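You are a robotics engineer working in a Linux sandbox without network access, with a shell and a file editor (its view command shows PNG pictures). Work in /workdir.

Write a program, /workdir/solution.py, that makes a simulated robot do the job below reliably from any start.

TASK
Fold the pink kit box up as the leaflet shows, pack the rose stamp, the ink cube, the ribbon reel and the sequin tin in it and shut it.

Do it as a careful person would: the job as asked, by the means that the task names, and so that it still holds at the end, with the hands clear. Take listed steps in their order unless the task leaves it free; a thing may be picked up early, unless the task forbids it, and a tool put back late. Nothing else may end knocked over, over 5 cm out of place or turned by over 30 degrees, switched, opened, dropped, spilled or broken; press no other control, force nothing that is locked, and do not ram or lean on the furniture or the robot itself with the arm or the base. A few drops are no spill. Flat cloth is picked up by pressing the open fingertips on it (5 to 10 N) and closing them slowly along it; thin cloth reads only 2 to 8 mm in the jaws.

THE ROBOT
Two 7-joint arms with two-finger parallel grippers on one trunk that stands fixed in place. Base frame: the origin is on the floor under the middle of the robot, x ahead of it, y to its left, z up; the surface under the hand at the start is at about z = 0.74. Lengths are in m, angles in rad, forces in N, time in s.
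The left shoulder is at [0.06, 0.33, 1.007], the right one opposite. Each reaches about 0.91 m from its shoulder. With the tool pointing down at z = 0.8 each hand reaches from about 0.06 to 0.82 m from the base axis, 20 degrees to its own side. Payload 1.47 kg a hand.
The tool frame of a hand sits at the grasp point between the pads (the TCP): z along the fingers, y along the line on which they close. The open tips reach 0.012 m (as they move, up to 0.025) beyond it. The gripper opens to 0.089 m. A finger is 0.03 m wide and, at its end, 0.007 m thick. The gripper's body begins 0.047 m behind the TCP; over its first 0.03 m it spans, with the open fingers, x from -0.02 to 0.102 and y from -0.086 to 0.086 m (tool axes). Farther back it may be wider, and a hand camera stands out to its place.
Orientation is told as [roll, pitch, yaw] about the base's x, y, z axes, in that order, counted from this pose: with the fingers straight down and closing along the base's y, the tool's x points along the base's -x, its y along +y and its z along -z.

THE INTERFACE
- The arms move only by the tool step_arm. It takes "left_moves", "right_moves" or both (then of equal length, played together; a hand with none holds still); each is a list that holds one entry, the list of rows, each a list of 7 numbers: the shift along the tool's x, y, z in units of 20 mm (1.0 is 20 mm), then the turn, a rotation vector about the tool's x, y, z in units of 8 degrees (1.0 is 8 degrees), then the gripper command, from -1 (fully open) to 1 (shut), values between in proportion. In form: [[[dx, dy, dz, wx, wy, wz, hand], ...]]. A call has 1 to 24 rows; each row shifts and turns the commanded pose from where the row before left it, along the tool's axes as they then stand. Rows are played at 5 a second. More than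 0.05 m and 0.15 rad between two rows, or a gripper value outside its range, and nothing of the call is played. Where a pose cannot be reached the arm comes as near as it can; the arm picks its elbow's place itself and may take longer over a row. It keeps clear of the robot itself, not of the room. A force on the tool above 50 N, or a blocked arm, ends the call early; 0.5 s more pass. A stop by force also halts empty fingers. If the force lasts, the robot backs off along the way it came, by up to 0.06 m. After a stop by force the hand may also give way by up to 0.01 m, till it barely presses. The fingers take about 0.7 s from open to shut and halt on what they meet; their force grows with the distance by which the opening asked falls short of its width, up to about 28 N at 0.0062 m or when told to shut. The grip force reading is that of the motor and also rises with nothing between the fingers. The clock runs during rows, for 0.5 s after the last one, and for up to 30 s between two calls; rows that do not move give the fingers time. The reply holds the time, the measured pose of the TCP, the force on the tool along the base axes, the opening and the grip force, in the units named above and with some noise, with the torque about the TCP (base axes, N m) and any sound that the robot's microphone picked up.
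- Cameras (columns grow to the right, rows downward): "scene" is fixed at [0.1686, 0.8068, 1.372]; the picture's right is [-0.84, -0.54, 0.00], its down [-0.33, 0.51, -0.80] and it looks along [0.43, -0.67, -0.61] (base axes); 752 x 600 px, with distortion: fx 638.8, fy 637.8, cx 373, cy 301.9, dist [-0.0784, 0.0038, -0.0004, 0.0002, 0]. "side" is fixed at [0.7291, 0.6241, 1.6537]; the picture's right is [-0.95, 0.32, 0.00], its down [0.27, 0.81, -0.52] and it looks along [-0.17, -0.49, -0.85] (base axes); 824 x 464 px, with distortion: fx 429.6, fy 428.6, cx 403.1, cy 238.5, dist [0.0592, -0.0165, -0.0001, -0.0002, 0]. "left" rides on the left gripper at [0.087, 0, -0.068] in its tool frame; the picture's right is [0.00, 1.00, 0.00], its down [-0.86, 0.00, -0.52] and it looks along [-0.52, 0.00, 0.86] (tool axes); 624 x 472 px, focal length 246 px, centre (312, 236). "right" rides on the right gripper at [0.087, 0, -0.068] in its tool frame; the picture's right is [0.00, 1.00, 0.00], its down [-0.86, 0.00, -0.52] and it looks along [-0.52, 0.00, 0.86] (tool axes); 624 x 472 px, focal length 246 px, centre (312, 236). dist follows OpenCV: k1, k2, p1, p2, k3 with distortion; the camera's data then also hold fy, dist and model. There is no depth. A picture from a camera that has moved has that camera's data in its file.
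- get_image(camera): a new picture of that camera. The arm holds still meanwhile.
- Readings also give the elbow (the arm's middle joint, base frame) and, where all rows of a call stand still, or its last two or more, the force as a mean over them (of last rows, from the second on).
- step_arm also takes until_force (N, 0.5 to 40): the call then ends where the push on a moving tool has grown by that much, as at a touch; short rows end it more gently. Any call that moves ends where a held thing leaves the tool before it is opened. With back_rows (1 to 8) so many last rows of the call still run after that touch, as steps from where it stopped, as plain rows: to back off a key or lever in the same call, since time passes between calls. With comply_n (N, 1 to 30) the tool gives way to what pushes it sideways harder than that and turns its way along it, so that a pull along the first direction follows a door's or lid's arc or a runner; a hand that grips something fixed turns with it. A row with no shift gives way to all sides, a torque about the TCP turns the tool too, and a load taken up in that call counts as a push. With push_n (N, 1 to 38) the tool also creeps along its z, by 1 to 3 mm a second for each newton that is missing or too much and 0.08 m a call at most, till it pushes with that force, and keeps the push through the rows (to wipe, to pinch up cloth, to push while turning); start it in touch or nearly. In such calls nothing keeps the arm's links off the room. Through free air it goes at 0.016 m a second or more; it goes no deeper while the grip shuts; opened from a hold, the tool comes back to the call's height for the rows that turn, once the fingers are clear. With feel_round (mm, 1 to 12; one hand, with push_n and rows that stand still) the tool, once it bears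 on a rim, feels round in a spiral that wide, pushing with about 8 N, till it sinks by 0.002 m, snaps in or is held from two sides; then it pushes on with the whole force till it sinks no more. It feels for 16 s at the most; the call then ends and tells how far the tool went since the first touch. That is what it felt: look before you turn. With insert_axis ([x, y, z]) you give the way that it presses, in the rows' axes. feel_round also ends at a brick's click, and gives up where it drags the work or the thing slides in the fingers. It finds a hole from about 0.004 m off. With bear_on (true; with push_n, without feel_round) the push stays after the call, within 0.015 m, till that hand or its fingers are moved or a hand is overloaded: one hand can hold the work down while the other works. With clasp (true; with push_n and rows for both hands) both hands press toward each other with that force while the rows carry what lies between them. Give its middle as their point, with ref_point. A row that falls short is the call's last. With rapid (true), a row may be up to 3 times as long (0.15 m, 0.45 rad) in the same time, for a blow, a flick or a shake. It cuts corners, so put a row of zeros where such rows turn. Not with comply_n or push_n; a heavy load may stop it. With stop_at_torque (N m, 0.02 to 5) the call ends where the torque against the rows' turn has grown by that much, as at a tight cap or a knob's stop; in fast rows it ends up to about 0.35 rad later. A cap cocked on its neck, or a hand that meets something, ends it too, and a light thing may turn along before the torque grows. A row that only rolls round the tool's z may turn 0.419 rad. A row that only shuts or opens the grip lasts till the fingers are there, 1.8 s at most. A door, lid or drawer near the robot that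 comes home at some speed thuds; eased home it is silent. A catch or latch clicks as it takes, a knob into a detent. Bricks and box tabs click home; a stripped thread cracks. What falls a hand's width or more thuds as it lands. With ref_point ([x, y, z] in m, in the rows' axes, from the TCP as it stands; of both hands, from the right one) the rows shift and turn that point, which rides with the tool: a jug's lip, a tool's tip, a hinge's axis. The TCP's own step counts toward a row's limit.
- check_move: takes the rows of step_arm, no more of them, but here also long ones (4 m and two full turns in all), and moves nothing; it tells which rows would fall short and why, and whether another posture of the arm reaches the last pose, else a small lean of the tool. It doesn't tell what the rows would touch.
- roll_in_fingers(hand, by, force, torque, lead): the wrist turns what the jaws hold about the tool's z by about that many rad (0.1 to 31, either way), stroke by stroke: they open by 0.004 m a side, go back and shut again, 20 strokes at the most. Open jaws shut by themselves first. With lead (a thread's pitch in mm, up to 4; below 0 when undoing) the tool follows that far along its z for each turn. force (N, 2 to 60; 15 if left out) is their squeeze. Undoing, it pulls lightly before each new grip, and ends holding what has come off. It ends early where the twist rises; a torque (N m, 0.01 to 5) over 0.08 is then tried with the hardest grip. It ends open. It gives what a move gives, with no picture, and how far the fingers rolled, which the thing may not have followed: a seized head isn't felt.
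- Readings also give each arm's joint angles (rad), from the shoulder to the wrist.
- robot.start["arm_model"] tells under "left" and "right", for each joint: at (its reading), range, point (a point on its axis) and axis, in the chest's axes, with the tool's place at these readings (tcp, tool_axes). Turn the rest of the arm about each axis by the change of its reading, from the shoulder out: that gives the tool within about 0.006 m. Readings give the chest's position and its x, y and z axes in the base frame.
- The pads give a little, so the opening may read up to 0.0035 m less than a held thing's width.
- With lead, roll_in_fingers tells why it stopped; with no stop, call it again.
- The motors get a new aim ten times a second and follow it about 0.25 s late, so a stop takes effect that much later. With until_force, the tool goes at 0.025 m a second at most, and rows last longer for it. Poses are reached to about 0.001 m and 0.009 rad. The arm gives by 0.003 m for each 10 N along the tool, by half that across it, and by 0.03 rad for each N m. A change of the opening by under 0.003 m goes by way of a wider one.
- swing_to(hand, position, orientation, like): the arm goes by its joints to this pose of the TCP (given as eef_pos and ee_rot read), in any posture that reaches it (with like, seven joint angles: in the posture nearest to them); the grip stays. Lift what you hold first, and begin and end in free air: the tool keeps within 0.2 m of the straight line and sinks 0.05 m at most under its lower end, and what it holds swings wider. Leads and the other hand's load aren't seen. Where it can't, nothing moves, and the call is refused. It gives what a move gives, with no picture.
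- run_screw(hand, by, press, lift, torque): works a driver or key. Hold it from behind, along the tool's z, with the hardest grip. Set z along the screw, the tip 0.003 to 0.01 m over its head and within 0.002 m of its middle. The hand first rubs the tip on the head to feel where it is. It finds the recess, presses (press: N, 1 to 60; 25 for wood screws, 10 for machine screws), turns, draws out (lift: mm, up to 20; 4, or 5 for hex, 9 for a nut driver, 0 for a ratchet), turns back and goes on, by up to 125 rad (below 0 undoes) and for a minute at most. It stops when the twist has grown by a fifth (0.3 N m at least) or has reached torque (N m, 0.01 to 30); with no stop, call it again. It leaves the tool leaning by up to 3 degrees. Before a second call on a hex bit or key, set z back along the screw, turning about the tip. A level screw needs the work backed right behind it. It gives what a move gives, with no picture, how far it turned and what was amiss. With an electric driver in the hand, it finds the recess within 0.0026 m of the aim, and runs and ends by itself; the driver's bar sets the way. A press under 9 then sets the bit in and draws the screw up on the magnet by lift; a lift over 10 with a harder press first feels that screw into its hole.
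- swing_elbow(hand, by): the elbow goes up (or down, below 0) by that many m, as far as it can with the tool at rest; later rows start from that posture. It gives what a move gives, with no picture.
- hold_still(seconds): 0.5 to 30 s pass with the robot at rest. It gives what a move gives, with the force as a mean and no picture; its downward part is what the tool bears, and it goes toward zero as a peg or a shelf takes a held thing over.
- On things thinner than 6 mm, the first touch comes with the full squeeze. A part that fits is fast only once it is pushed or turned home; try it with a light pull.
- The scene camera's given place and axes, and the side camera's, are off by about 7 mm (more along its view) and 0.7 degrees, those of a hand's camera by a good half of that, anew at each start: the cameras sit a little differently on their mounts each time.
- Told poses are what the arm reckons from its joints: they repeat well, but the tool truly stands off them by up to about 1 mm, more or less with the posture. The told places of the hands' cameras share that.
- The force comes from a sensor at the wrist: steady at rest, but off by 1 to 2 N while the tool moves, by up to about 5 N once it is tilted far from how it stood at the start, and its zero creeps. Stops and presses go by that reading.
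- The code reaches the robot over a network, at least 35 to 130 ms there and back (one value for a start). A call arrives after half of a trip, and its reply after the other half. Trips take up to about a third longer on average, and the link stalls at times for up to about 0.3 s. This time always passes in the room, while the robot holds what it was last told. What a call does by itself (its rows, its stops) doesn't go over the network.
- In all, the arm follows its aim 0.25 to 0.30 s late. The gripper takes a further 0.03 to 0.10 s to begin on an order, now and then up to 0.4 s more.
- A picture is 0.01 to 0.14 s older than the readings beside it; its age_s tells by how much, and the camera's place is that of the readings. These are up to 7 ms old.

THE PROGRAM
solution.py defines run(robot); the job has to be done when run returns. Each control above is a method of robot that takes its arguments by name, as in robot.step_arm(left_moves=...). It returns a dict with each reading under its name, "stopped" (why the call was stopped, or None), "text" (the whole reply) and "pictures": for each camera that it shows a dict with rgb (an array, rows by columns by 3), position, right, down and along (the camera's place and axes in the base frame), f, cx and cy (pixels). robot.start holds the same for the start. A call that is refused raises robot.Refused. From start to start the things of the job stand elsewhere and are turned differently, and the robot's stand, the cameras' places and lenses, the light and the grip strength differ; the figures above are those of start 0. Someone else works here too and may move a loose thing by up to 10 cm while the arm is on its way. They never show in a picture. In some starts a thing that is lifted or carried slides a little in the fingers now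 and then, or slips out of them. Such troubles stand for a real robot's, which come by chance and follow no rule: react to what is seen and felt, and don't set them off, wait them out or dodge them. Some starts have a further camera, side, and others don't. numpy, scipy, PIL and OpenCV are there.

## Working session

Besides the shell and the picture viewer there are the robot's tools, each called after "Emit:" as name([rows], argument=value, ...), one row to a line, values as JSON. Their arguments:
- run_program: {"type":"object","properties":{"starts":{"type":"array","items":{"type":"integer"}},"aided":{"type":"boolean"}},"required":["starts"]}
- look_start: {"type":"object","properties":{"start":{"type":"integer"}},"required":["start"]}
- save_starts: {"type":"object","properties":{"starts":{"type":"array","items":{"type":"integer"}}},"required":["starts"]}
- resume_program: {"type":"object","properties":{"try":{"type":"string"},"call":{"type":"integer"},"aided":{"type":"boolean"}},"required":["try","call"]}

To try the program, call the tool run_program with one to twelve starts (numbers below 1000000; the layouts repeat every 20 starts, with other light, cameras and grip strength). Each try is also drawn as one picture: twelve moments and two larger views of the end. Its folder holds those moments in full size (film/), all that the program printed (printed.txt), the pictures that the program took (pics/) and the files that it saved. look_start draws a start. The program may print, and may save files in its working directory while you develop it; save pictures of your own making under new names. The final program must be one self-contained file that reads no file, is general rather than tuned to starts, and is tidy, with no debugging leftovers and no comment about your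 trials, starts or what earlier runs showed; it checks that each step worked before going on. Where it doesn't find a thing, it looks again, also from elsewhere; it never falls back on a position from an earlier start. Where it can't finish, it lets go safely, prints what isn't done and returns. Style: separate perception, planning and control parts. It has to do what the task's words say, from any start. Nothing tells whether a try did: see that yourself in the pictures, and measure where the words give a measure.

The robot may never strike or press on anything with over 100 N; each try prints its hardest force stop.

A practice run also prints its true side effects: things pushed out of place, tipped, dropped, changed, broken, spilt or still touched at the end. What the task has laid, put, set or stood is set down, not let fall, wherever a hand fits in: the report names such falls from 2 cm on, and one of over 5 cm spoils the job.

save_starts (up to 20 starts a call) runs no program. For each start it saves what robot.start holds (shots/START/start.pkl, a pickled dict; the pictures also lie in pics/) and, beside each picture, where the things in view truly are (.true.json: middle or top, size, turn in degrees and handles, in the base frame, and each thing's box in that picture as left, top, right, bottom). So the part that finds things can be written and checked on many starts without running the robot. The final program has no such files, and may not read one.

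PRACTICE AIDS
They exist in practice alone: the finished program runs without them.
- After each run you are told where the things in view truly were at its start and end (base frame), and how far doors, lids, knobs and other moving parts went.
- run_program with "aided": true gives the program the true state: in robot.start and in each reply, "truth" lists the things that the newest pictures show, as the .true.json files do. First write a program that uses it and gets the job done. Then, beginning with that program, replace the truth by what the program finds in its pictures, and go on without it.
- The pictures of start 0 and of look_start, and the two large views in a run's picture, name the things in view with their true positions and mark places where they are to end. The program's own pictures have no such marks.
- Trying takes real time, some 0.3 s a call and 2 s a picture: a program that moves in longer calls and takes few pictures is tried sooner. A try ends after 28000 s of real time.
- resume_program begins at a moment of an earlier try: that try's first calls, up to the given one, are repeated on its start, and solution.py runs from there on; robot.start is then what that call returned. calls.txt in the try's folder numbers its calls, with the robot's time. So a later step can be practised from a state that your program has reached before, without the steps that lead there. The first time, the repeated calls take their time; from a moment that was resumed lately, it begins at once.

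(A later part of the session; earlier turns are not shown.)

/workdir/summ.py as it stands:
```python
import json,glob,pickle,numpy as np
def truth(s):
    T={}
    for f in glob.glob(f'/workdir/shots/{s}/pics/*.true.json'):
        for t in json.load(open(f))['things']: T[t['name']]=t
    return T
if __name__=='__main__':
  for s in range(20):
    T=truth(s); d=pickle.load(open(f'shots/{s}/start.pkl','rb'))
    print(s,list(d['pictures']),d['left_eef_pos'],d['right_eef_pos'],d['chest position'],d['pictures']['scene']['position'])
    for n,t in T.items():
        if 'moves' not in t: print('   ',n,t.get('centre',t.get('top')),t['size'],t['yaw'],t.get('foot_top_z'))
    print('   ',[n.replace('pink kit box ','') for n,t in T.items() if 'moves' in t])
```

View /workdir/v/leaf.png

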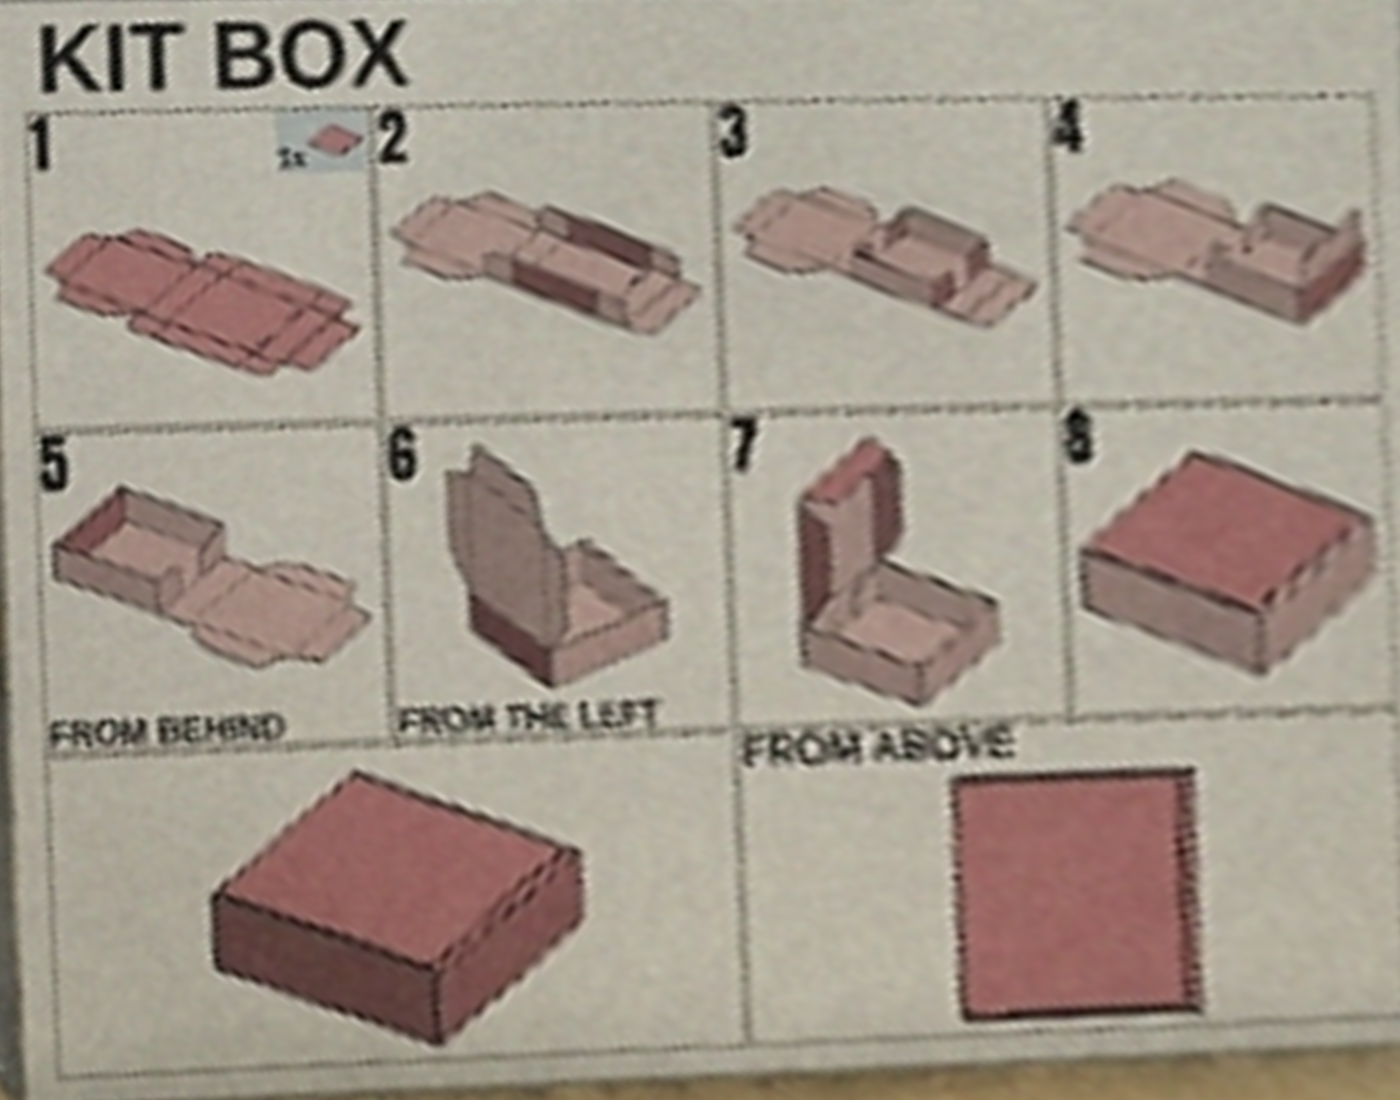

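View /workdir/v/all.png

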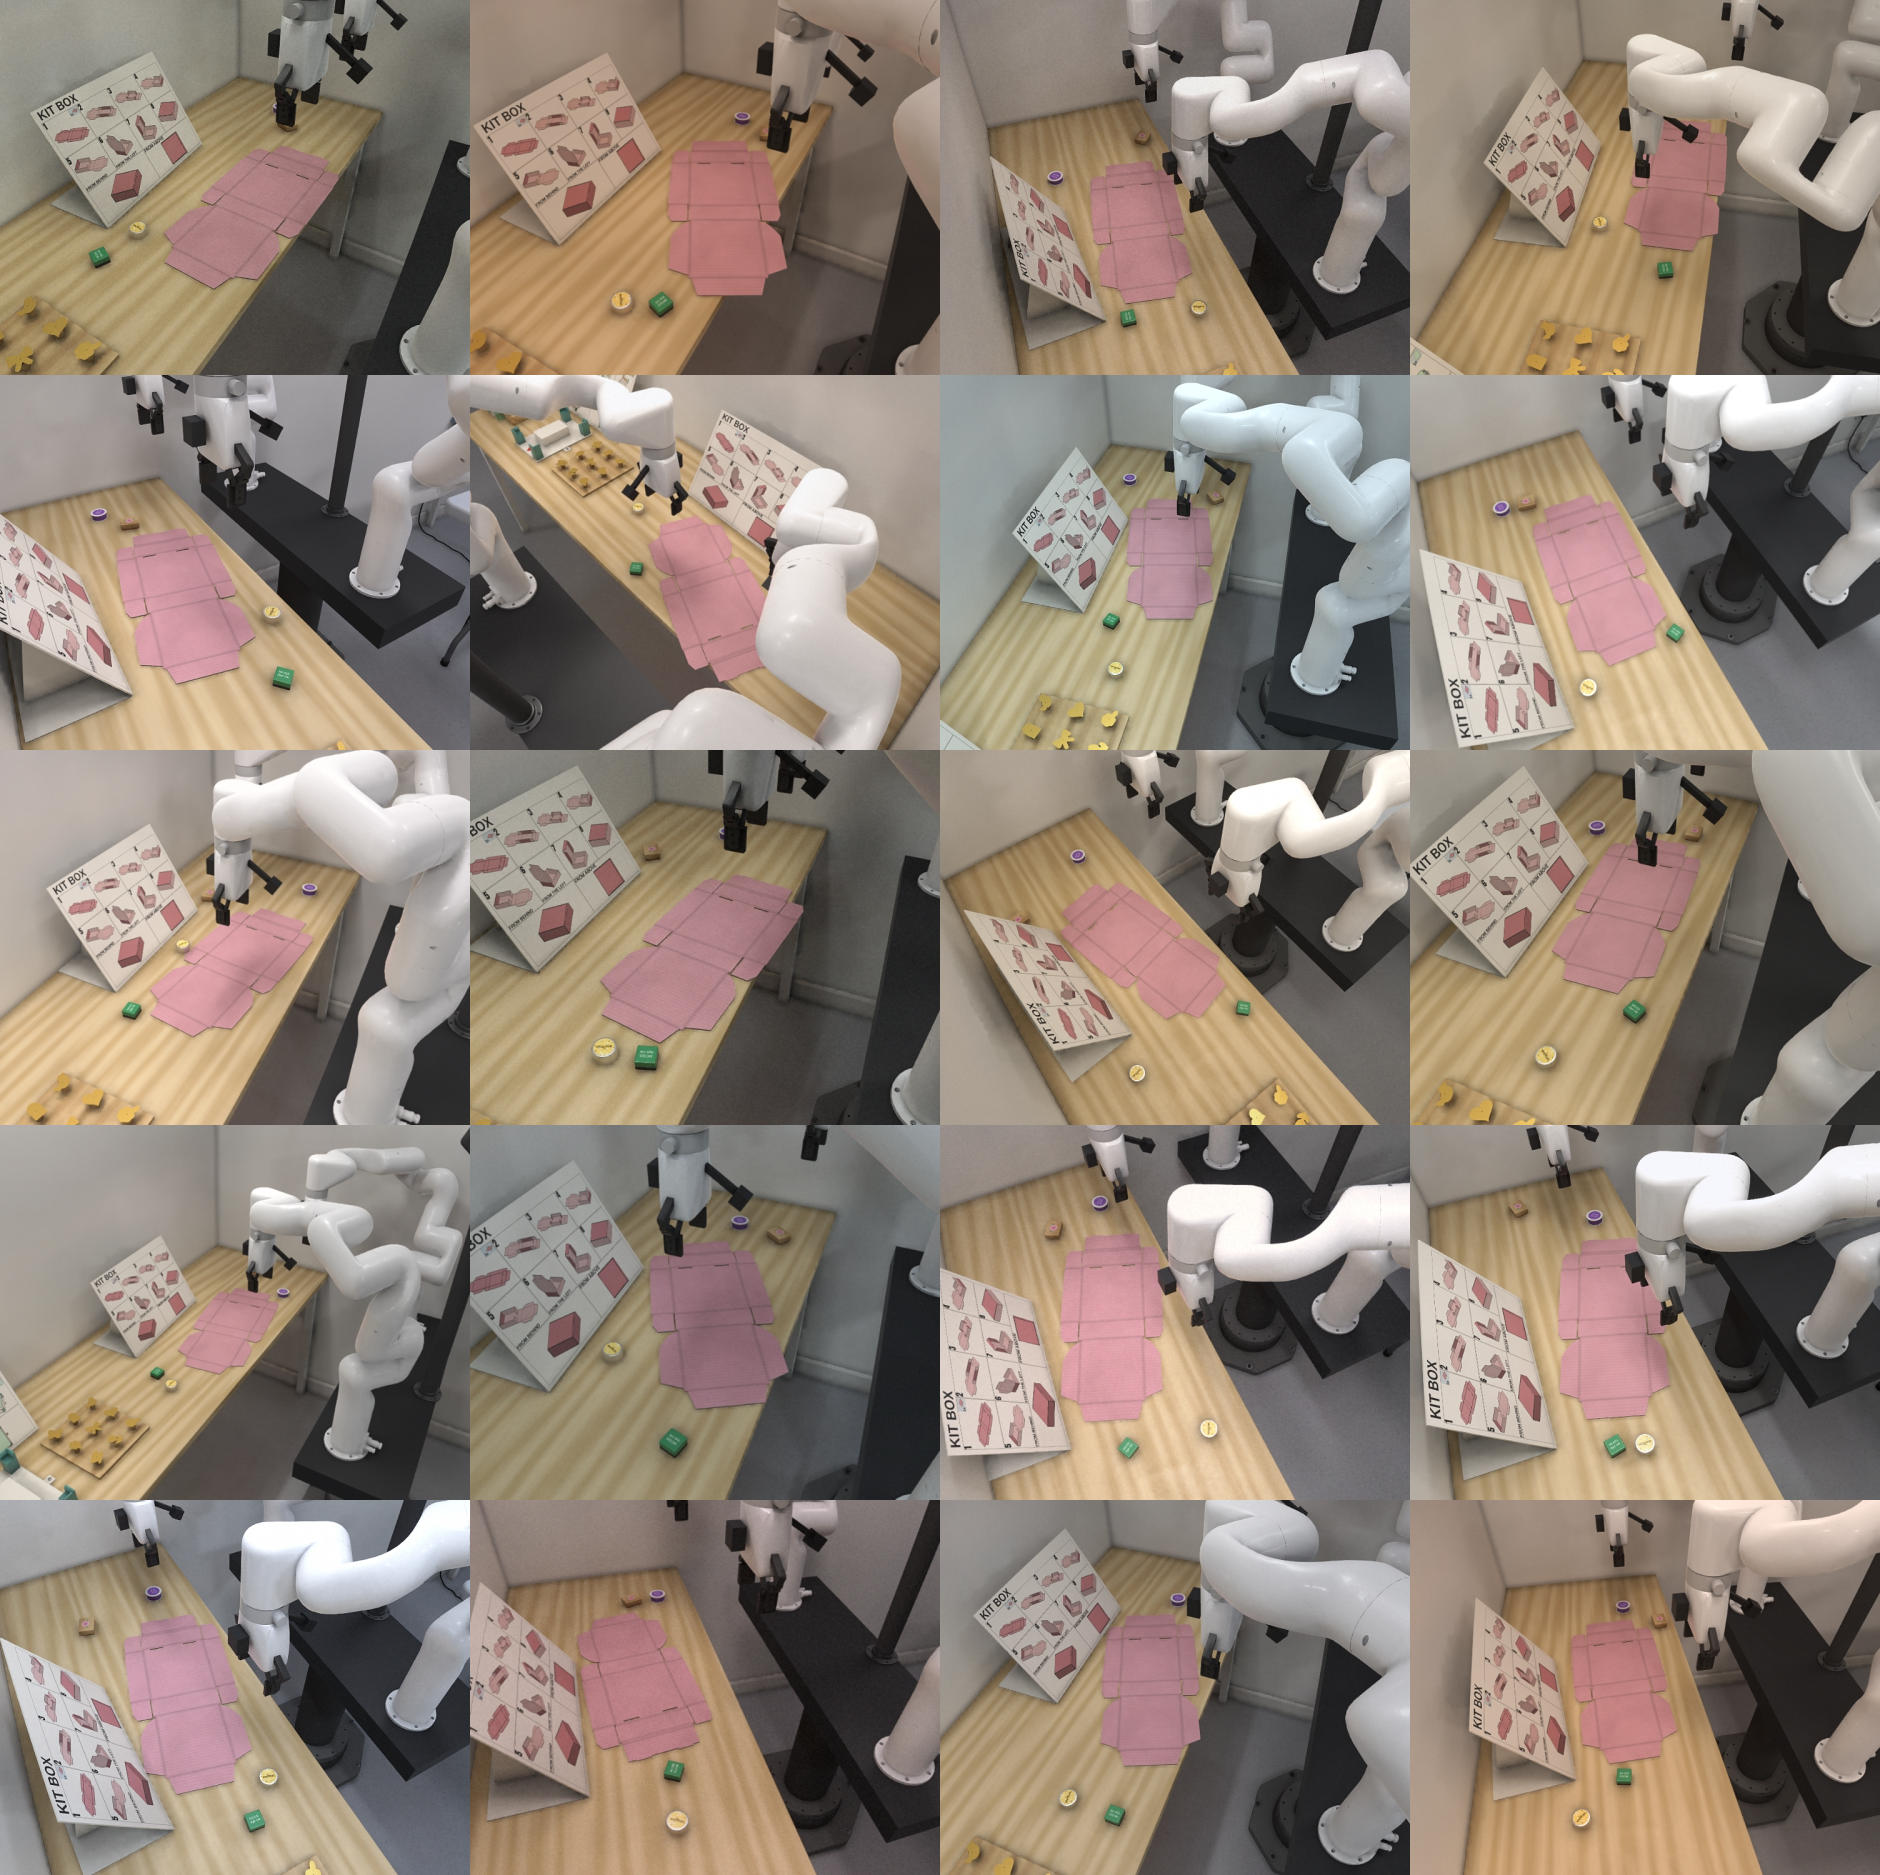

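```bash
cd /workdir
cat > lib0.py <<'E'
import numpy as np, cv2, pickle, json
from scipy.spatial.transform import Rotation as Rot
R0=np.diag([-1.,1.,-1.])
def rx(d): return Rot.from_euler('x',d,degrees=True).as_matrix()
def ry(d): return Rot.from_euler('y',d,degrees=True).as_matrix()
def rz(d): return Rot.from_euler('z',d,degrees=True).as_matrix()
class Arms:
    def __init__(s,robot):
        s.r=robot; s.last=robot.start; s.cmd={}; s.g={}
        for h in('left','right'):
            s.cmd[h]=s.meas(h); s.g[h]=float(np.clip(1-2*s.last[h+'_finger_gap']/0.089,-1,1))
    def meas(s,h): return np.array(s.last[h+'_eef_pos']),Rot.from_euler('xyz',s.last[h+'_ee_rot']).as_matrix()@R0
    def rows(s,h,wps,step,ang):
        p,R=s.cmd[h]; out=[]; g=s.g[h]
        for w in wps:
            q=np.array(w[0],float) if w[0] is not None else p; Q=w[1] if w[1] is not None else R
            if len(w)>2: g=w[2]
            rv=Rot.from_matrix(R.T@Q).as_rotvec()
            n=max(1,int(np.ceil(max(np.linalg.norm(q-p)/step,np.linalg.norm(rv)/ang))))
            d=(q-p)/n
            for i in range(n):
                out.append([*map(float,R.T@d/0.02),*map(float,rv/n/np.radians(8)),g]); R=R@Rot.from_rotvec(rv/n).as_matrix()
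            p=q
        s.cmd[h]=(p,R); s.g[h]=g
        return out
    def go(s,step=0.04,ang=0.13,**kw):
        rows={h:s.rows(h,kw.pop(h),step,ang) for h in('left','right') if h in kw}
        n=max(map(len,rows.values()))
        for h in rows: rows[h]+=[[0]*6+[s.g[h]]]*(n-len(rows[h]))
        for i in range(0,n,24):
            s.last=s.r.step_arm(**{h+'_moves':[rows[h][i:i+24]] for h in rows},**kw)
            if s.last['stopped']:
                print('STOP',s.last['stopped'])
                for h in rows: s.cmd[h]=s.meas(h)
                break
        return s.last
    def pic(s,c,name=None):
        r=s.r.get_image(camera=c); p=r['pictures'][c]
        if name: pickle.dump(p,open(name+'.pkl','wb'))
        return r
E
cat > e1.py <<'E'
def run(robot):
    A=Arms(robot)
    D=ry(31)
    r=A.go(left=[([0.56,0.29,0.87],D@R0)],right=[([0.56,-0.05,0.87],D@R0)])
    print(r['text']); print(r.keys(), r['pictures'].keys())
    r=A.pic('left','l1'); print(r['text'],r.keys()); A.pic('right','r1')
    A.go(left=[([0.56,0.29,1.0],R0)],right=[([0.55,-0.09,0.80],ry(20)@R0)])
    A.pic('right','r2')
    A.go(left=[([0.45,0.32,1.05],R0)],right=[([0.55,-0.09,0.9],R0),([0.66,0.08,0.9],ry(-25)@R0)])
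    A.pic('right','r3')
    A.go(left=[([0.45,0.10,0.92],R0)],right=[([0.45,-0.12,0.95],rz(90)@ry(-50)@R0)])
    print(A.last['text'])
    A.pic('right','g1')
    A.go(left=[([0.45,0.10,0.92],rz(-90)@R0)])
    A.pic('right','g2'); print(A.last['text'])
    A.go(left=[(None,None,0)])
    A.pic('right','g3'); print(A.last['text'])
    A.go(left=[(None,None,1)])
    A.pic('right','g4'); print(A.last['text'])
    A.go(left=[([0.45,0.10,0.92],R0)])
    A.pic('right','g5'); print(A.last['text'])
    A.pic('scene','g6');A.pic('side','g7')
    A.go(right=[([0.5,-0.25,0.85],R0)])
    for g in(-1,0,1):
        A.go(right=[([0.5,-0.25,0.775],R0,g),(None,None),(None,None)])
        r=A.go(right=[([0.5,-0.25,0.74],R0)],step=0.002,until_force=4)
        print(g,r['text'])
    A.go(right=[([0.5,-0.25,0.85],R0)]); print(A.last['text'])
E
cat lib0.py e1.py > solution.py
```

```text
(no output)
```

Emit:
run_program(starts=[0], aided=true)

```text
start 0: the program ran to its end; ended at 61 s after 32 calls; force stops 0; side effects: none; picture: runs/002_start0/film.png
truly, at the start (base frame, m): pink kit box middle [0.524, 0.054, 0.741], turned -1.0 degrees; rose stamp middle [0.633, -0.256, 0.751], turned -27.0 degrees; pink kit box inside top [0.524, 0.055, 0.743], turned -1.0 degrees; ink cube middle [0.712, 0.473, 0.75], turned -23.0 degrees; ribbon reel middle [0.706, -0.349, 0.75], turned 157.0 degrees; sequin tin middle [0.699, 0.368, 0.751], turned -4.0 degrees; pink kit box inner wall middle [0.521, -0.118, 0.741], turned to -0.0 degrees (shut 90.0, open 0.0); pink kit box left front ear middle [0.412, -0.059, 0.741], turned to -0.0 degrees (shut 90.0, open 0.0); pink kit box left back ear middle [0.416, 0.17, 0.741], turned to 0.0 degrees (shut 90.0, open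 0.0); pink kit box wall top middle [0.521, -0.09, 0.741], turned to -0.0 degrees (shut 90.0, open 0.0); pink kit box left lid wing middle [0.428, 0.283, 0.741], turned to 0.0 degrees (shut 90.0, open 0.0); pink kit box front wall middle [0.522, -0.061, 0.741], turned to -0.0 degrees (shut 90.0, open 0.0); pink kit box back wall middle [0.526, 0.168, 0.741], turned to -0.0 degrees (shut 90.0, open 0.0); pink kit box lid middle [0.527, 0.278, 0.741], turned to 0.0 degrees (shut 90.0, open 0.0); pink kit box left side middle [0.414, 0.056, 0.741], turned to -0.0 degrees (shut 90.0, open 0.0); pink kit box right front ear middle [0.631, -0.063, 0.741], turned to -0.0 degrees (shut 90.0, open 0.0)
truly, at the end (base frame, m): pink kit box middle [0.524, 0.054, 0.741], turned -1.0 degrees; rose stamp middle [0.633, -0.256, 0.751], turned -27.0 degrees; pink kit box inside top [0.524, 0.055, 0.743], turned -1.0 degrees; ink cube middle [0.712, 0.473, 0.75], turned -23.0 degrees; ribbon reel middle [0.706, -0.349, 0.75], turned 157.0 degrees; sequin tin middle [0.699, 0.368, 0.751], turned -4.0 degrees; pink kit box inner wall middle [0.521, -0.118, 0.741], turned to -0.0 degrees (shut 90.0, open 0.0); pink kit box left side middle [0.414, 0.056, 0.741], turned to -0.0 degrees (shut 90.0, open 0.0); pink kit box wall top middle [0.521, -0.09, 0.741], turned to -0.0 degrees (shut 90.0, open 0.0); pink kit box left back ear middle [0.416, 0.17, 0.741], turned to 0.0 degrees (shut 90.0, open 0.0); pink kit box back wall middle [0.526, 0.168, 0.741], turned to -0.0 degrees (shut 90.0, open 0.0); pink kit box front wall middle [0.522, -0.061, 0.741], turned to -0.0 degrees (shut 90.0, open 0.0); pink kit box left front ear middle [0.412, -0.059, 0.741], turned to -0.0 degrees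 (shut 90.0, open 0.0); pink kit box right front ear middle [0.631, -0.063, 0.741], turned to -0.0 degrees (shut 90.0, open 0.0); pink kit box left lid wing middle [0.428, 0.283, 0.741], turned to 0.0 degrees (shut 90.0, open 0.0); pink kit box right side middle [0.633, 0.052, 0.741], turned to 0.0 degrees (shut 90.0, open 0.0)
truly, parts that move: pink kit box inner wall turns from 90 (shut) to 0 (open) degrees: -0 at the start, -0 to -0 on the way, -0 at the end; pink kit box left front ear turns from 90 (shut) to 0 (open) degrees: -0 at the start, -0 to -0 on the way, -0 at the end; pink kit box left back ear turns from 90 (shut) to 0 (open) degrees: 0 at the start, 0 to 0 on the way, 0 at the end; pink kit box wall top turns from 90 (shut) to 0 (open) degrees: -0 at the start, -0 to -0 on the way, -0 at the end; pink kit box left lid wing turns from 90 (shut) to 0 (open) degrees: 0 at the start, 0 to 0 on the way, 0 at the end; pink kit box front wall turns from 90 (shut) to 0 (open) degrees: -0 at the start, -0 to -0 on the way, -0 at the end; pink kit box back wall turns from 90 (shut) to 0 (open) degrees: -0 at the start, -0 to -0 on the way, -0 at the end; pink kit box lid turns from 90 (shut) to 0 (open) degrees: 0 at the start, 0 to 0 on the way, 0 at the end
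e right forearm leant on something, up to 17 N
chest position: [-0.0002, 0.0004, 1.007]
chest axes: [[1.0, 0.0, 0.0002], [0.0, 1.0, -0.0006], [-0.0002, 0.0006, 1.0]]
hardest press of base, trunk or arm so far: 54 N
stops so far: 3
stopped in row 8 (right hand): the force on the tool changed by as much as was asked; the commanded pose now lies on the row's line, as far along as the tool got
STOP stopped in row 8 (right hand): the force on the tool changed by as much as was asked; the commanded pose now lies on the row's line, as far along as the tool got
1 t: 60.0
left_eef_pos: [0.4499, 0.1003, 0.9201]
left_ee_rot: [0.007, -0.004, 0.201]
left_wrist_force: [0.7, 0.3, 0.0]
left_moment: [-0.04, 0.1, 0.0]
left_finger_gap: 0.0
left_grip_force: 22.6
left_joint angles: [-0.627, 1.646, 2.037, 2.053, -1.417, 2.026, -1.499]
left_elbow: [0.3259, 0.4651, 1.0089]
right_eef_pos: [0.4999, -0.2509, 0.7652]
right_ee_rot: [0.0, 0.002, 0.0]
right_wrist_force: [-0.1, -0.1, 0.0]
right_moment: [0.02, -0.03, 0.0]
right_finger_gap: 0.0
right_grip_force: 22.4
right_joint angles: [-0.826, 0.546, 0.981, 2.285, -0.752, 0.682, -2.429]
right_elbow: [0.2121, -0.43, 1.2421]
right joints allow a turn about the tool's z of: [6.283, -0.873]
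the right forearm leant on something, up to 22 N
chest position: [-0.0001, 0.0007, 1.0072]
chest axes: [[1.0, 0.0, 0.0002], [0.0, 1.0, -0.0006], [-0.0002, 0.0006, 1.0]]
hardest press of base, trunk or arm so far: 54 N
stops so far: 3
stopped in row 8 (right hand): the force on the tool changed by as much as was asked; the commanded pose now lies on the row's line, as far along as the tool got
t: 61.2
left_eef_pos: [0.4502, 0.0998, 0.92]
left_ee_rot: [0.009, -0.002, 0.201]
left_wrist_force: [0.4, 0.3, -0.2]
left_moment: [-0.04, 0.07, 0.01]
left_finger_gap: 0.0
left_grip_force: 22.8
left_joint angles: [-0.627, 1.646, 2.037, 2.053, -1.415, 2.026, -1.499]
left_elbow: [0.3252, 0.465, 1.008]
right_eef_pos: [0.499, -0.2506, 0.8487]
right_ee_rot: [0.0, 0.002, -0.004]
right_wrist_force: [0.4, 0.2, 0.0]
right_moment: [-0.03, 0.06, 0.0]
right_finger_gap: 0.0
right_grip_force: 21.9
right_joint angles: [-1.096, 0.361, 1.307, 2.274, -0.48, 0.831, -2.606]
right_elbow: [0.158, -0.41, 1.276]
right joints allow a turn about the tool's z of: [5.934, -0.873]
the right forearm leant on something, up to 25 N
chest position: [0.0001, -0.0002, 1.0072]
chest axes: [[1.0, 0.0, 0.0], [0.0, 1.0, 0.0], [0.0, 0.0, 1.0]]
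hardest press of base, trunk or arm so far: 54 N
stops so far: 3
```

```bash
cd /workdir; ls runs runs/002_start0 runs/002_start0/*/; head -30 runs/002_start0/printed.txt | cut -c1-600; grep -E "^t:|eef_pos|ee_rot|STOP|leant|angles|short" runs/002_start0/printed.txt | cut -c1-200 | tail -n +16 | head -70; head -5 runs/002_start0/calls.txt | cut -c1-300
```

```text
runs:
002_start0

runs/002_start0:
calls.txt
film
film.png
g1.pkl
g2.pkl
g3.pkl
g4.pkl
g5.pkl
g6.pkl
g7.pkl
l1.pkl
pics
printed.txt
r1.pkl
r2.pkl
r3.pkl
solution.py

runs/002_start0/film/:
00_0s.png
01_8s.png
02_15s.png
03_21s.png
04_21s.png
05_29s.png
06_34s.png
07_40s.png
08_45s.png
09_50s.png
10_56s.png
11_61s.png

runs/002_start0/pics/:
000_left.json
000_left.png
000_right.json
000_right.png
000_scene.json
000_scene.png
000_side.json
000_side.png
002_left.json
002_left.png
003_right.json
003_right.png
005_right.json
005_right.png
008_right.json
008_right.png
010_right.json
010_right.png
013_right.json
013_right.png
015_right.json
015_right.png
017_right.json
017_right.png
020_right.json
020_right.png
021_scene.json
021_scene.png
022_side.json
022_side.png
t: 2.2
left_eef_pos: [0.5599, 0.2899, 0.8707]
left_ee_rot: [-0.002, 0.541, -0.004]
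left_wrist_force: [1.1, 0.2, 0.6]
left_moment: [-0.03, 0.12, 0.03]
left_finger_gap: 0.089
left_grip_force: 0.1
left_joint angles: [0.012, 0.668, 0.072, 1.367, -0.002, 1.648, -3.063]
left_elbow: [0.2821, 0.323, 1.2051]
right_eef_pos: [0.5598, -0.0494, 0.8718]
right_ee_rot: [-0.005, 0.54, 0.0]
right_wrist_force: [0.2, 0.1, 1.1]
right_moment: [-0.01, -0.04, 0.0]
right_finger_gap: 0.089
right_grip_force: 0.3
right_joint angles: [0.724, 1.068, -0.744, 0.838, 0.744, 1.943, -2.943]
right_elbow: [0.29, -0.1741, 1.1143]
left joints allow a turn about the tool's z of: [0.0, -6.283]
right joints allow a turn about the tool's z of: [6.109, -0.175]
chest position: [-0.0003, -0.0001, 1.007]
chest axes: [[1.0, 0.0, 0.0003], [0.0, 1.0, 0.0], [-0.0003, 0.0, 1.0]]
dict_keys(['stopped', 'text', 't', 'left_eef_pos', 'left_ee_rot', 'left_wrist_force', 'left_moment', 'left_finger_gap', 'left_grip_force', 'left_joint angles', 'left_elbow', 'right_eef_pos', 'right_ee_rot', 'right_wrist_force', 'right_moment', 'right_finger_gap', 'right_grip_force', 'right_joint angles', 'right_elbow', "left joints allow a turn about the tool's z of", "right joints allow a turn about the tool's z of", 'chest position', 'chest axes', 'truth', 'pictures']) dict_keys([])
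taken dict_keys(['stopped', 'text', 'taken', 'truth', 'pictures'])
STOP stopped in row 10 (right hand): the arm was blocked (forearm on something outside); the commanded pose is now the measured one
t: 11.9
left_eef_pos: [0.4486, 0.0989, 0.92]
left_ee_rot: [0.0, -0.003, -0.002]
left_wrist_force: [0.2, 0.5, -0.2]
left_moment: [-0.08, 0.03, 0.0]
left_finger_gap: 0.089
right_joint angles: [-0.874, 0.614, 1.377, 2.285, -0.845, 0.211, -3.011]
right hand out of reach, approached as far as the arm can: row 10 (row 10: joint 7 at its end (1 is at the shoulder); short by 0.01 m and 0.052 rad)
the right forearm leant on something, up to 68 N
t: 14.9
left_eef_pos: [0.4501, 0.0998, 0.92]
left_ee_rot: [0.002, 0.005, -1.37]
left_joint angles: [-0.592, 1.714, 2.08, 2.053, -1.463, 2.094, -3.061]
left hand out of reach, approached as far as the arm can: row 12 (row 12: joint 7 at its end (1 is at the shoulder); short by 0.0 m and 0.087 rad)
right_eef_pos: [0.5263, -0.0165, 0.9296]
right_ee_rot: [0.066, -0.691, 0.913]
right_joint angles: [-0.876, 0.614, 1.377, 2.285, -0.845, 0.209, -3.011]
t: 16.1
left_eef_pos: [0.45, 0.0998, 0.9202]
left_ee_rot: [0.003, 0.007, -1.37]
left_joint angles: [-0.592, 1.71, 2.08, 2.051, -1.461, 2.094, -3.061]
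right_eef_pos: [0.526, -0.016, 0.9296]
right_ee_rot: [0.068, -0.691, 0.913]
right_joint angles: [-0.874, 0.614, 1.379, 2.285, -0.845, 0.209, -3.011]
t: 17.3
left_eef_pos: [0.45, 0.0998, 0.9201]
left_ee_rot: [0.003, 0.007, -1.37]
left_joint angles: [-0.592, 1.71, 2.08, 2.051, -1.461, 2.094, -3.061]
right_eef_pos: [0.526, -0.016, 0.9296]
right_ee_rot: [0.066, -0.691, 0.913]
right_joint angles: [-0.874, 0.614, 1.379, 2.285, -0.845, 0.209, -3.011]
t: 20.5
left_eef_pos: [0.4502, 0.0997, 0.9204]
left_ee_rot: [0.009, -0.004, 0.201]
left_joint angles: [-0.623, 1.649, 2.04, 2.051, -1.419, 2.032, -1.499]
right_eef_pos: [0.5259, -0.0161, 0.9296]
right_ee_rot: [0.066, -0.691, 0.913]
right_joint angles: [-0.874, 0.614, 1.379, 2.285, -0.845, 0.209, -3.011]
STOP stopped in row 3 (right hand): the arm was blocked (forearm on something outside); the commanded pose is now the measured one
STOP stopped in row 2 (right hand): the arm was blocked (forearm on something outside); the commanded pose is now the measured one
STOP stopped in row 11 (right hand): the force on the tool changed by as much as was asked; the commanded pose now lies on the row's line, as far along as the tool got
left_eef_pos: [0.4502, 0.1, 0.9199]
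left_ee_rot: [0.009, -0.004, 0.201]
left_joint angles: [-0.627, 1.646, 2.037, 2.053, -1.417, 2.026, -1.499]
right_eef_pos: [0.5, -0.2358, 0.7523]
right_ee_rot: [0.009, -0.023, 0.042]
right_joint angles: [-0.771, 0.578, 0.944, 2.286, -0.824, 0.635, -2.393]
the right forearm leant on something, up to 8 N
STOP stopped in row 8 (right hand): the force on the tool changed by as much as was asked; the commanded pose now lies on the row's line, as far along as the tool got
left_eef_pos: [0.45, 0.1003, 0.9201]
left_ee_rot: [0.007, -0.004, 0.201]
left_joint angles: [-0.627, 1.646, 2.037, 2.053, -1.417, 2.026, -1.499]
right_eef_pos: [0.5005, -0.2484, 0.7643]
right_ee_rot: [0.004, -0.002, -0.005]
right_joint angles: [-0.82, 0.55, 0.979, 2.283, -0.757, 0.675, -2.421]
the right forearm leant on something, up to 17 N
STOP stopped in row 8 (right hand): the force on the tool changed by as much as was asked; the commanded pose now lies on the row's line, as far along as the tool got
left_eef_pos: [0.4499, 0.1003, 0.9201]
left_ee_rot: [0.007, -0.004, 0.201]
left_joint angles: [-0.627, 1.646, 2.037, 2.053, -1.417, 2.026, -1.499]
right_eef_pos: [0.4999, -0.2509, 0.7652]
right_ee_rot: [0.0, 0.002, 0.0]
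right_joint angles: [-0.826, 0.546, 0.981, 2.285, -0.752, 0.682, -2.429]
the right forearm leant on something, up to 22 N
t: 61.2
left_eef_pos: [0.4502, 0.0998, 0.92]
left_ee_rot: [0.009, -0.002, 0.201]
left_joint angles: [-0.627, 1.646, 2.037, 2.053, -1.415, 2.026, -1.499]
right_eef_pos: [0.499, -0.2506, 0.8487]
right_ee_rot: [0.0, 0.002, -0.004]
right_joint angles: [-1.096, 0.361, 1.307, 2.274, -0.48, 0.831, -2.606]
the right forearm leant on something, up to 25 N
1 2.2 s step_arm
2 2.3 s get_image
3 2.3 s get_image
4 4.0 s step_arm
5 4.1 s get_image
```

View /workdir/runs/002_start0/film.png

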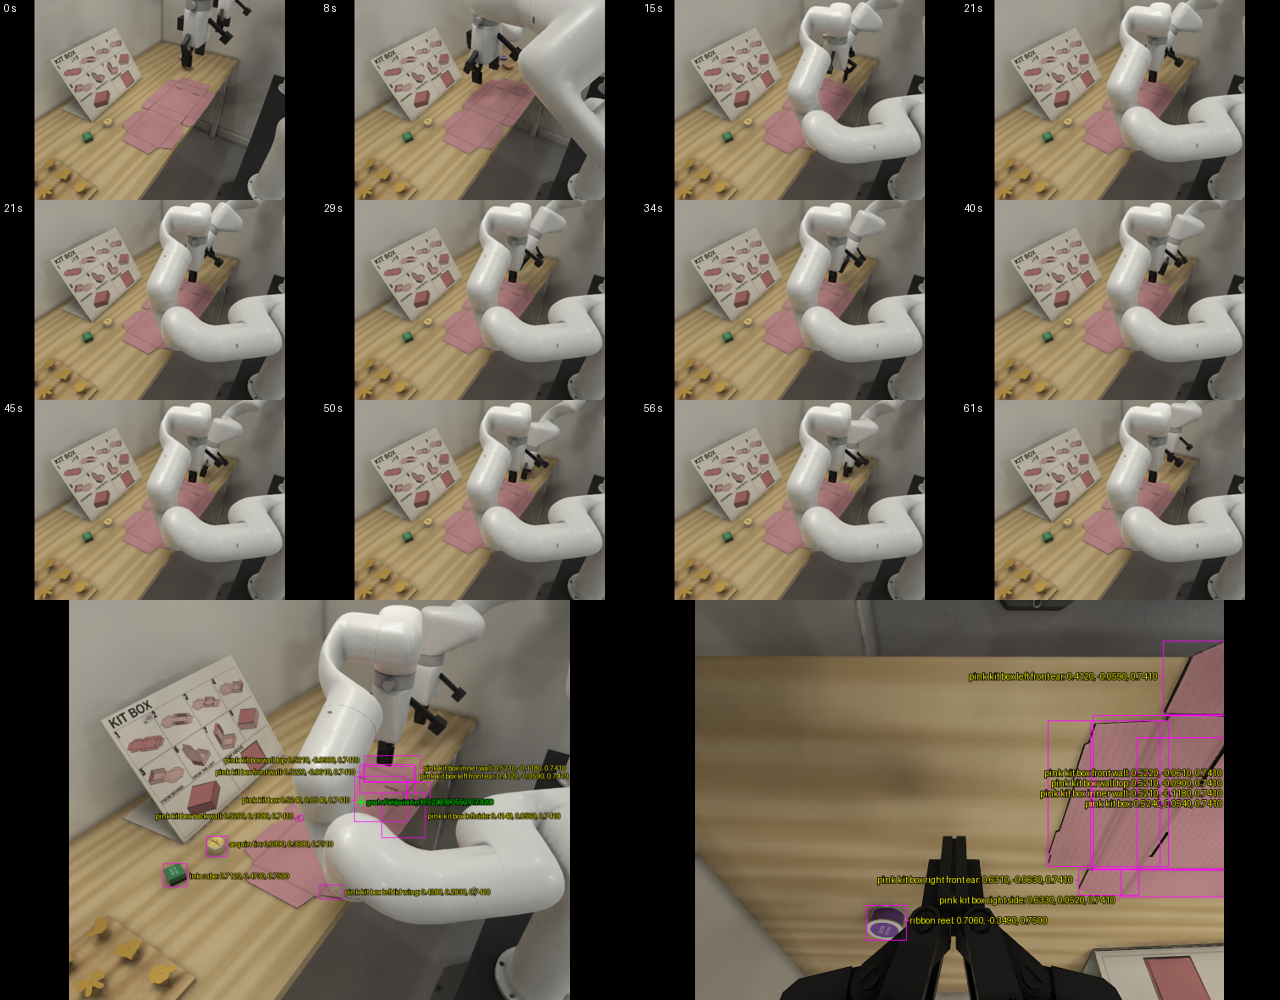

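```bash
cd /workdir; cat > vz.py <<'E'
import numpy as np,cv2,json,pickle
def load(path):
    d=json.load(open(path[:-4]+'.json')); d={k:(np.array(v) if isinstance(v,list) else v) for k,v in d.items()}
    d['rgb']=cv2.imread(path)[:,:,::-1].copy(); return d
def proj(p,X):
    X=np.asarray(X,float)-p['position']; z=X@p['along']; x=X@p['right']/z; y=X@p['down']/z
    if 'dist' in p:
        k1,k2,p1,p2,k3=p['dist']; r=x*x+y*y; s=1+k1*r+k2*r*r+k3*r**3
        x,y=x*s+2*p1*x*y+p2*(r+2*x*x),y*s+p1*(r+2*y*y)+2*p2*x*y
    u=np.stack([p['f']*x+p['cx'],p.get('fy',p['f'])*y+p['cy']],-1); u[z<=0]=-1e4
    return u
def ortho(p,c,yaw,xr,yr,res,z):
    # picture: up = +x, left = +y
    xs=np.arange(xr[1],xr[0],-res); ys=np.arange(yr[1],yr[0],-res)
    X,Y=np.meshgrid(xs,ys,indexing='ij'); a=np.radians(yaw)
    P=np.stack([c[0]+X*np.cos(a)-Y*np.sin(a),c[1]+X*np.sin(a)+Y*np.cos(a),np.full_like(X,z)],-1)
    u=proj(p,P).astype(np.float32)
    return cv2.remap(p['rgb'][:,:,::-1].copy(),u[...,0],u[...,1],cv2.INTER_CUBIC)
def tile(ims,n,out,w=None):
    ims=[cv2.imread(i) if isinstance(i,str) else i for i in ims]
    if w: ims=[cv2.resize(i,(w,int(i.shape[0]*w/i.shape[1])),interpolation=cv2.INTER_AREA) for i in ims]
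    H=max(i.shape[0] for i in ims);W=max(i.shape[1] for i in ims)
    C=np.zeros((H*((len(ims)+n-1)//n),W*n,3),np.uint8)
    for k,i in enumerate(ims): C[k//n*H:k//n*H+i.shape[0],k%n*W:k%n*W+i.shape[1]]=i
    cv2.imwrite(out,C)
E
python3 -c "
from vz import *
d='runs/002_start0/pics/'
tile([d+n+'.png' for n in ['002_left','003_right','005_right','008_right','010_right','020_right']],3,'v/a.png')
from summ import truth
ims=[]
for s in range(20):
    P=pickle.load(open(f'shots/{s}/start.pkl','rb'))['pictures']
    a=ortho(P['left'],(0,0),0,(0.2,1.1),(-0.8,0.8),0.0036,0.74);b=ortho(P['right'],(0,0),0,(0.2,1.1),(-0.8,0.8),0.0036,0.74)
    m=int((0.8-(P['left']['position'][1]+P['right']['position'][1])/2)/0.0036)
    a[:,m:]=b[:,m:]; cv2.putText(a,str(s),(5,20),0,.7,(0,255,255),2); ims.append(a)
tile(ims,4,'v/b.png')
T={}
for s in (3,0,7,19,8):
  t=truth(s);c=np.array(t['pink kit box']['centre']);
  ax=t['pink kit box lid']['centre']; a=np.arctan2(ax[1]-c[1],ax[0]-c[0])-np.pi/2
  R=np.array([[np.cos(a),np.sin(a),0],[-np.sin(a),np.cos(a),0],[0,0,1]])
  for n,v in t.items():
    if 'moves' in v and n not in T:
      T[n]=1; print(n,[(R@(np.array(x)-c)*1000).round(0) for x in [v['centre'],v['pivot']]+v.get('handles',[])],v['shut_open'])
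"
```

```text
pink kit box lid flap [array([ -0., 329.,   0.]), array([  0., 308.,   0.]), array([  0., 343.,   0.])] [90.0, 0.0]
pink kit box right lid wing [array([ 99., 228.,   0.]), array([ 80., 224.,   0.]), array([115., 239.,   0.])] [90.0, 0.0]
pink kit box lid [array([  0., 224.,   0.]), array([  0., 140.,   0.])] [90.0, 0.0]
pink kit box left lid wing [array([-99., 227.,   0.]), array([-79., 224.,   0.]), array([-115.,  239.,    0.])] [90.0, 0.0]
pink kit box left front ear [array([-109., -115.,    0.]), array([-110.,  -86.,    0.]), array([ -99., -139.,    0.])] [90.0, 0.0]
pink kit box right back ear [array([110., 114.,   0.]), array([110.,  85.,   0.]), array([106., 136.,   0.])] [90.0, 0.0]
pink kit box back wall [array([  0., 114.,   0.]), array([ 0., 89.,  0.])] [90.0, 0.0]
pink kit box wall top [array([   1., -144.,    0.]), array([   1., -140.,    0.])] [90.0, 0.0]
pink kit box front wall [array([   1., -115.,    0.]), array([  1., -89.,   0.])] [90.0, 0.0]
pink kit box inner wall [array([   1., -172.,    0.]), array([   1., -147.,    0.]), array([   0., -189.,    0.])] [90.0, 0.0]
pink kit box left back ear [array([-110.,  115.,    0.]), array([-110.,   86.,    0.]), array([-99., 137.,   0.])] [90.0, 0.0]
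pink kit box left side [array([-110.,    1.,    0.]), array([-84.,  -0.,   0.])] [90.0, 0.0]
pink kit box right front ear [array([ 109., -116.,    0.]), array([109., -87.,   0.]), array([ 104., -139.,    0.])] [90.0, 0.0]
```

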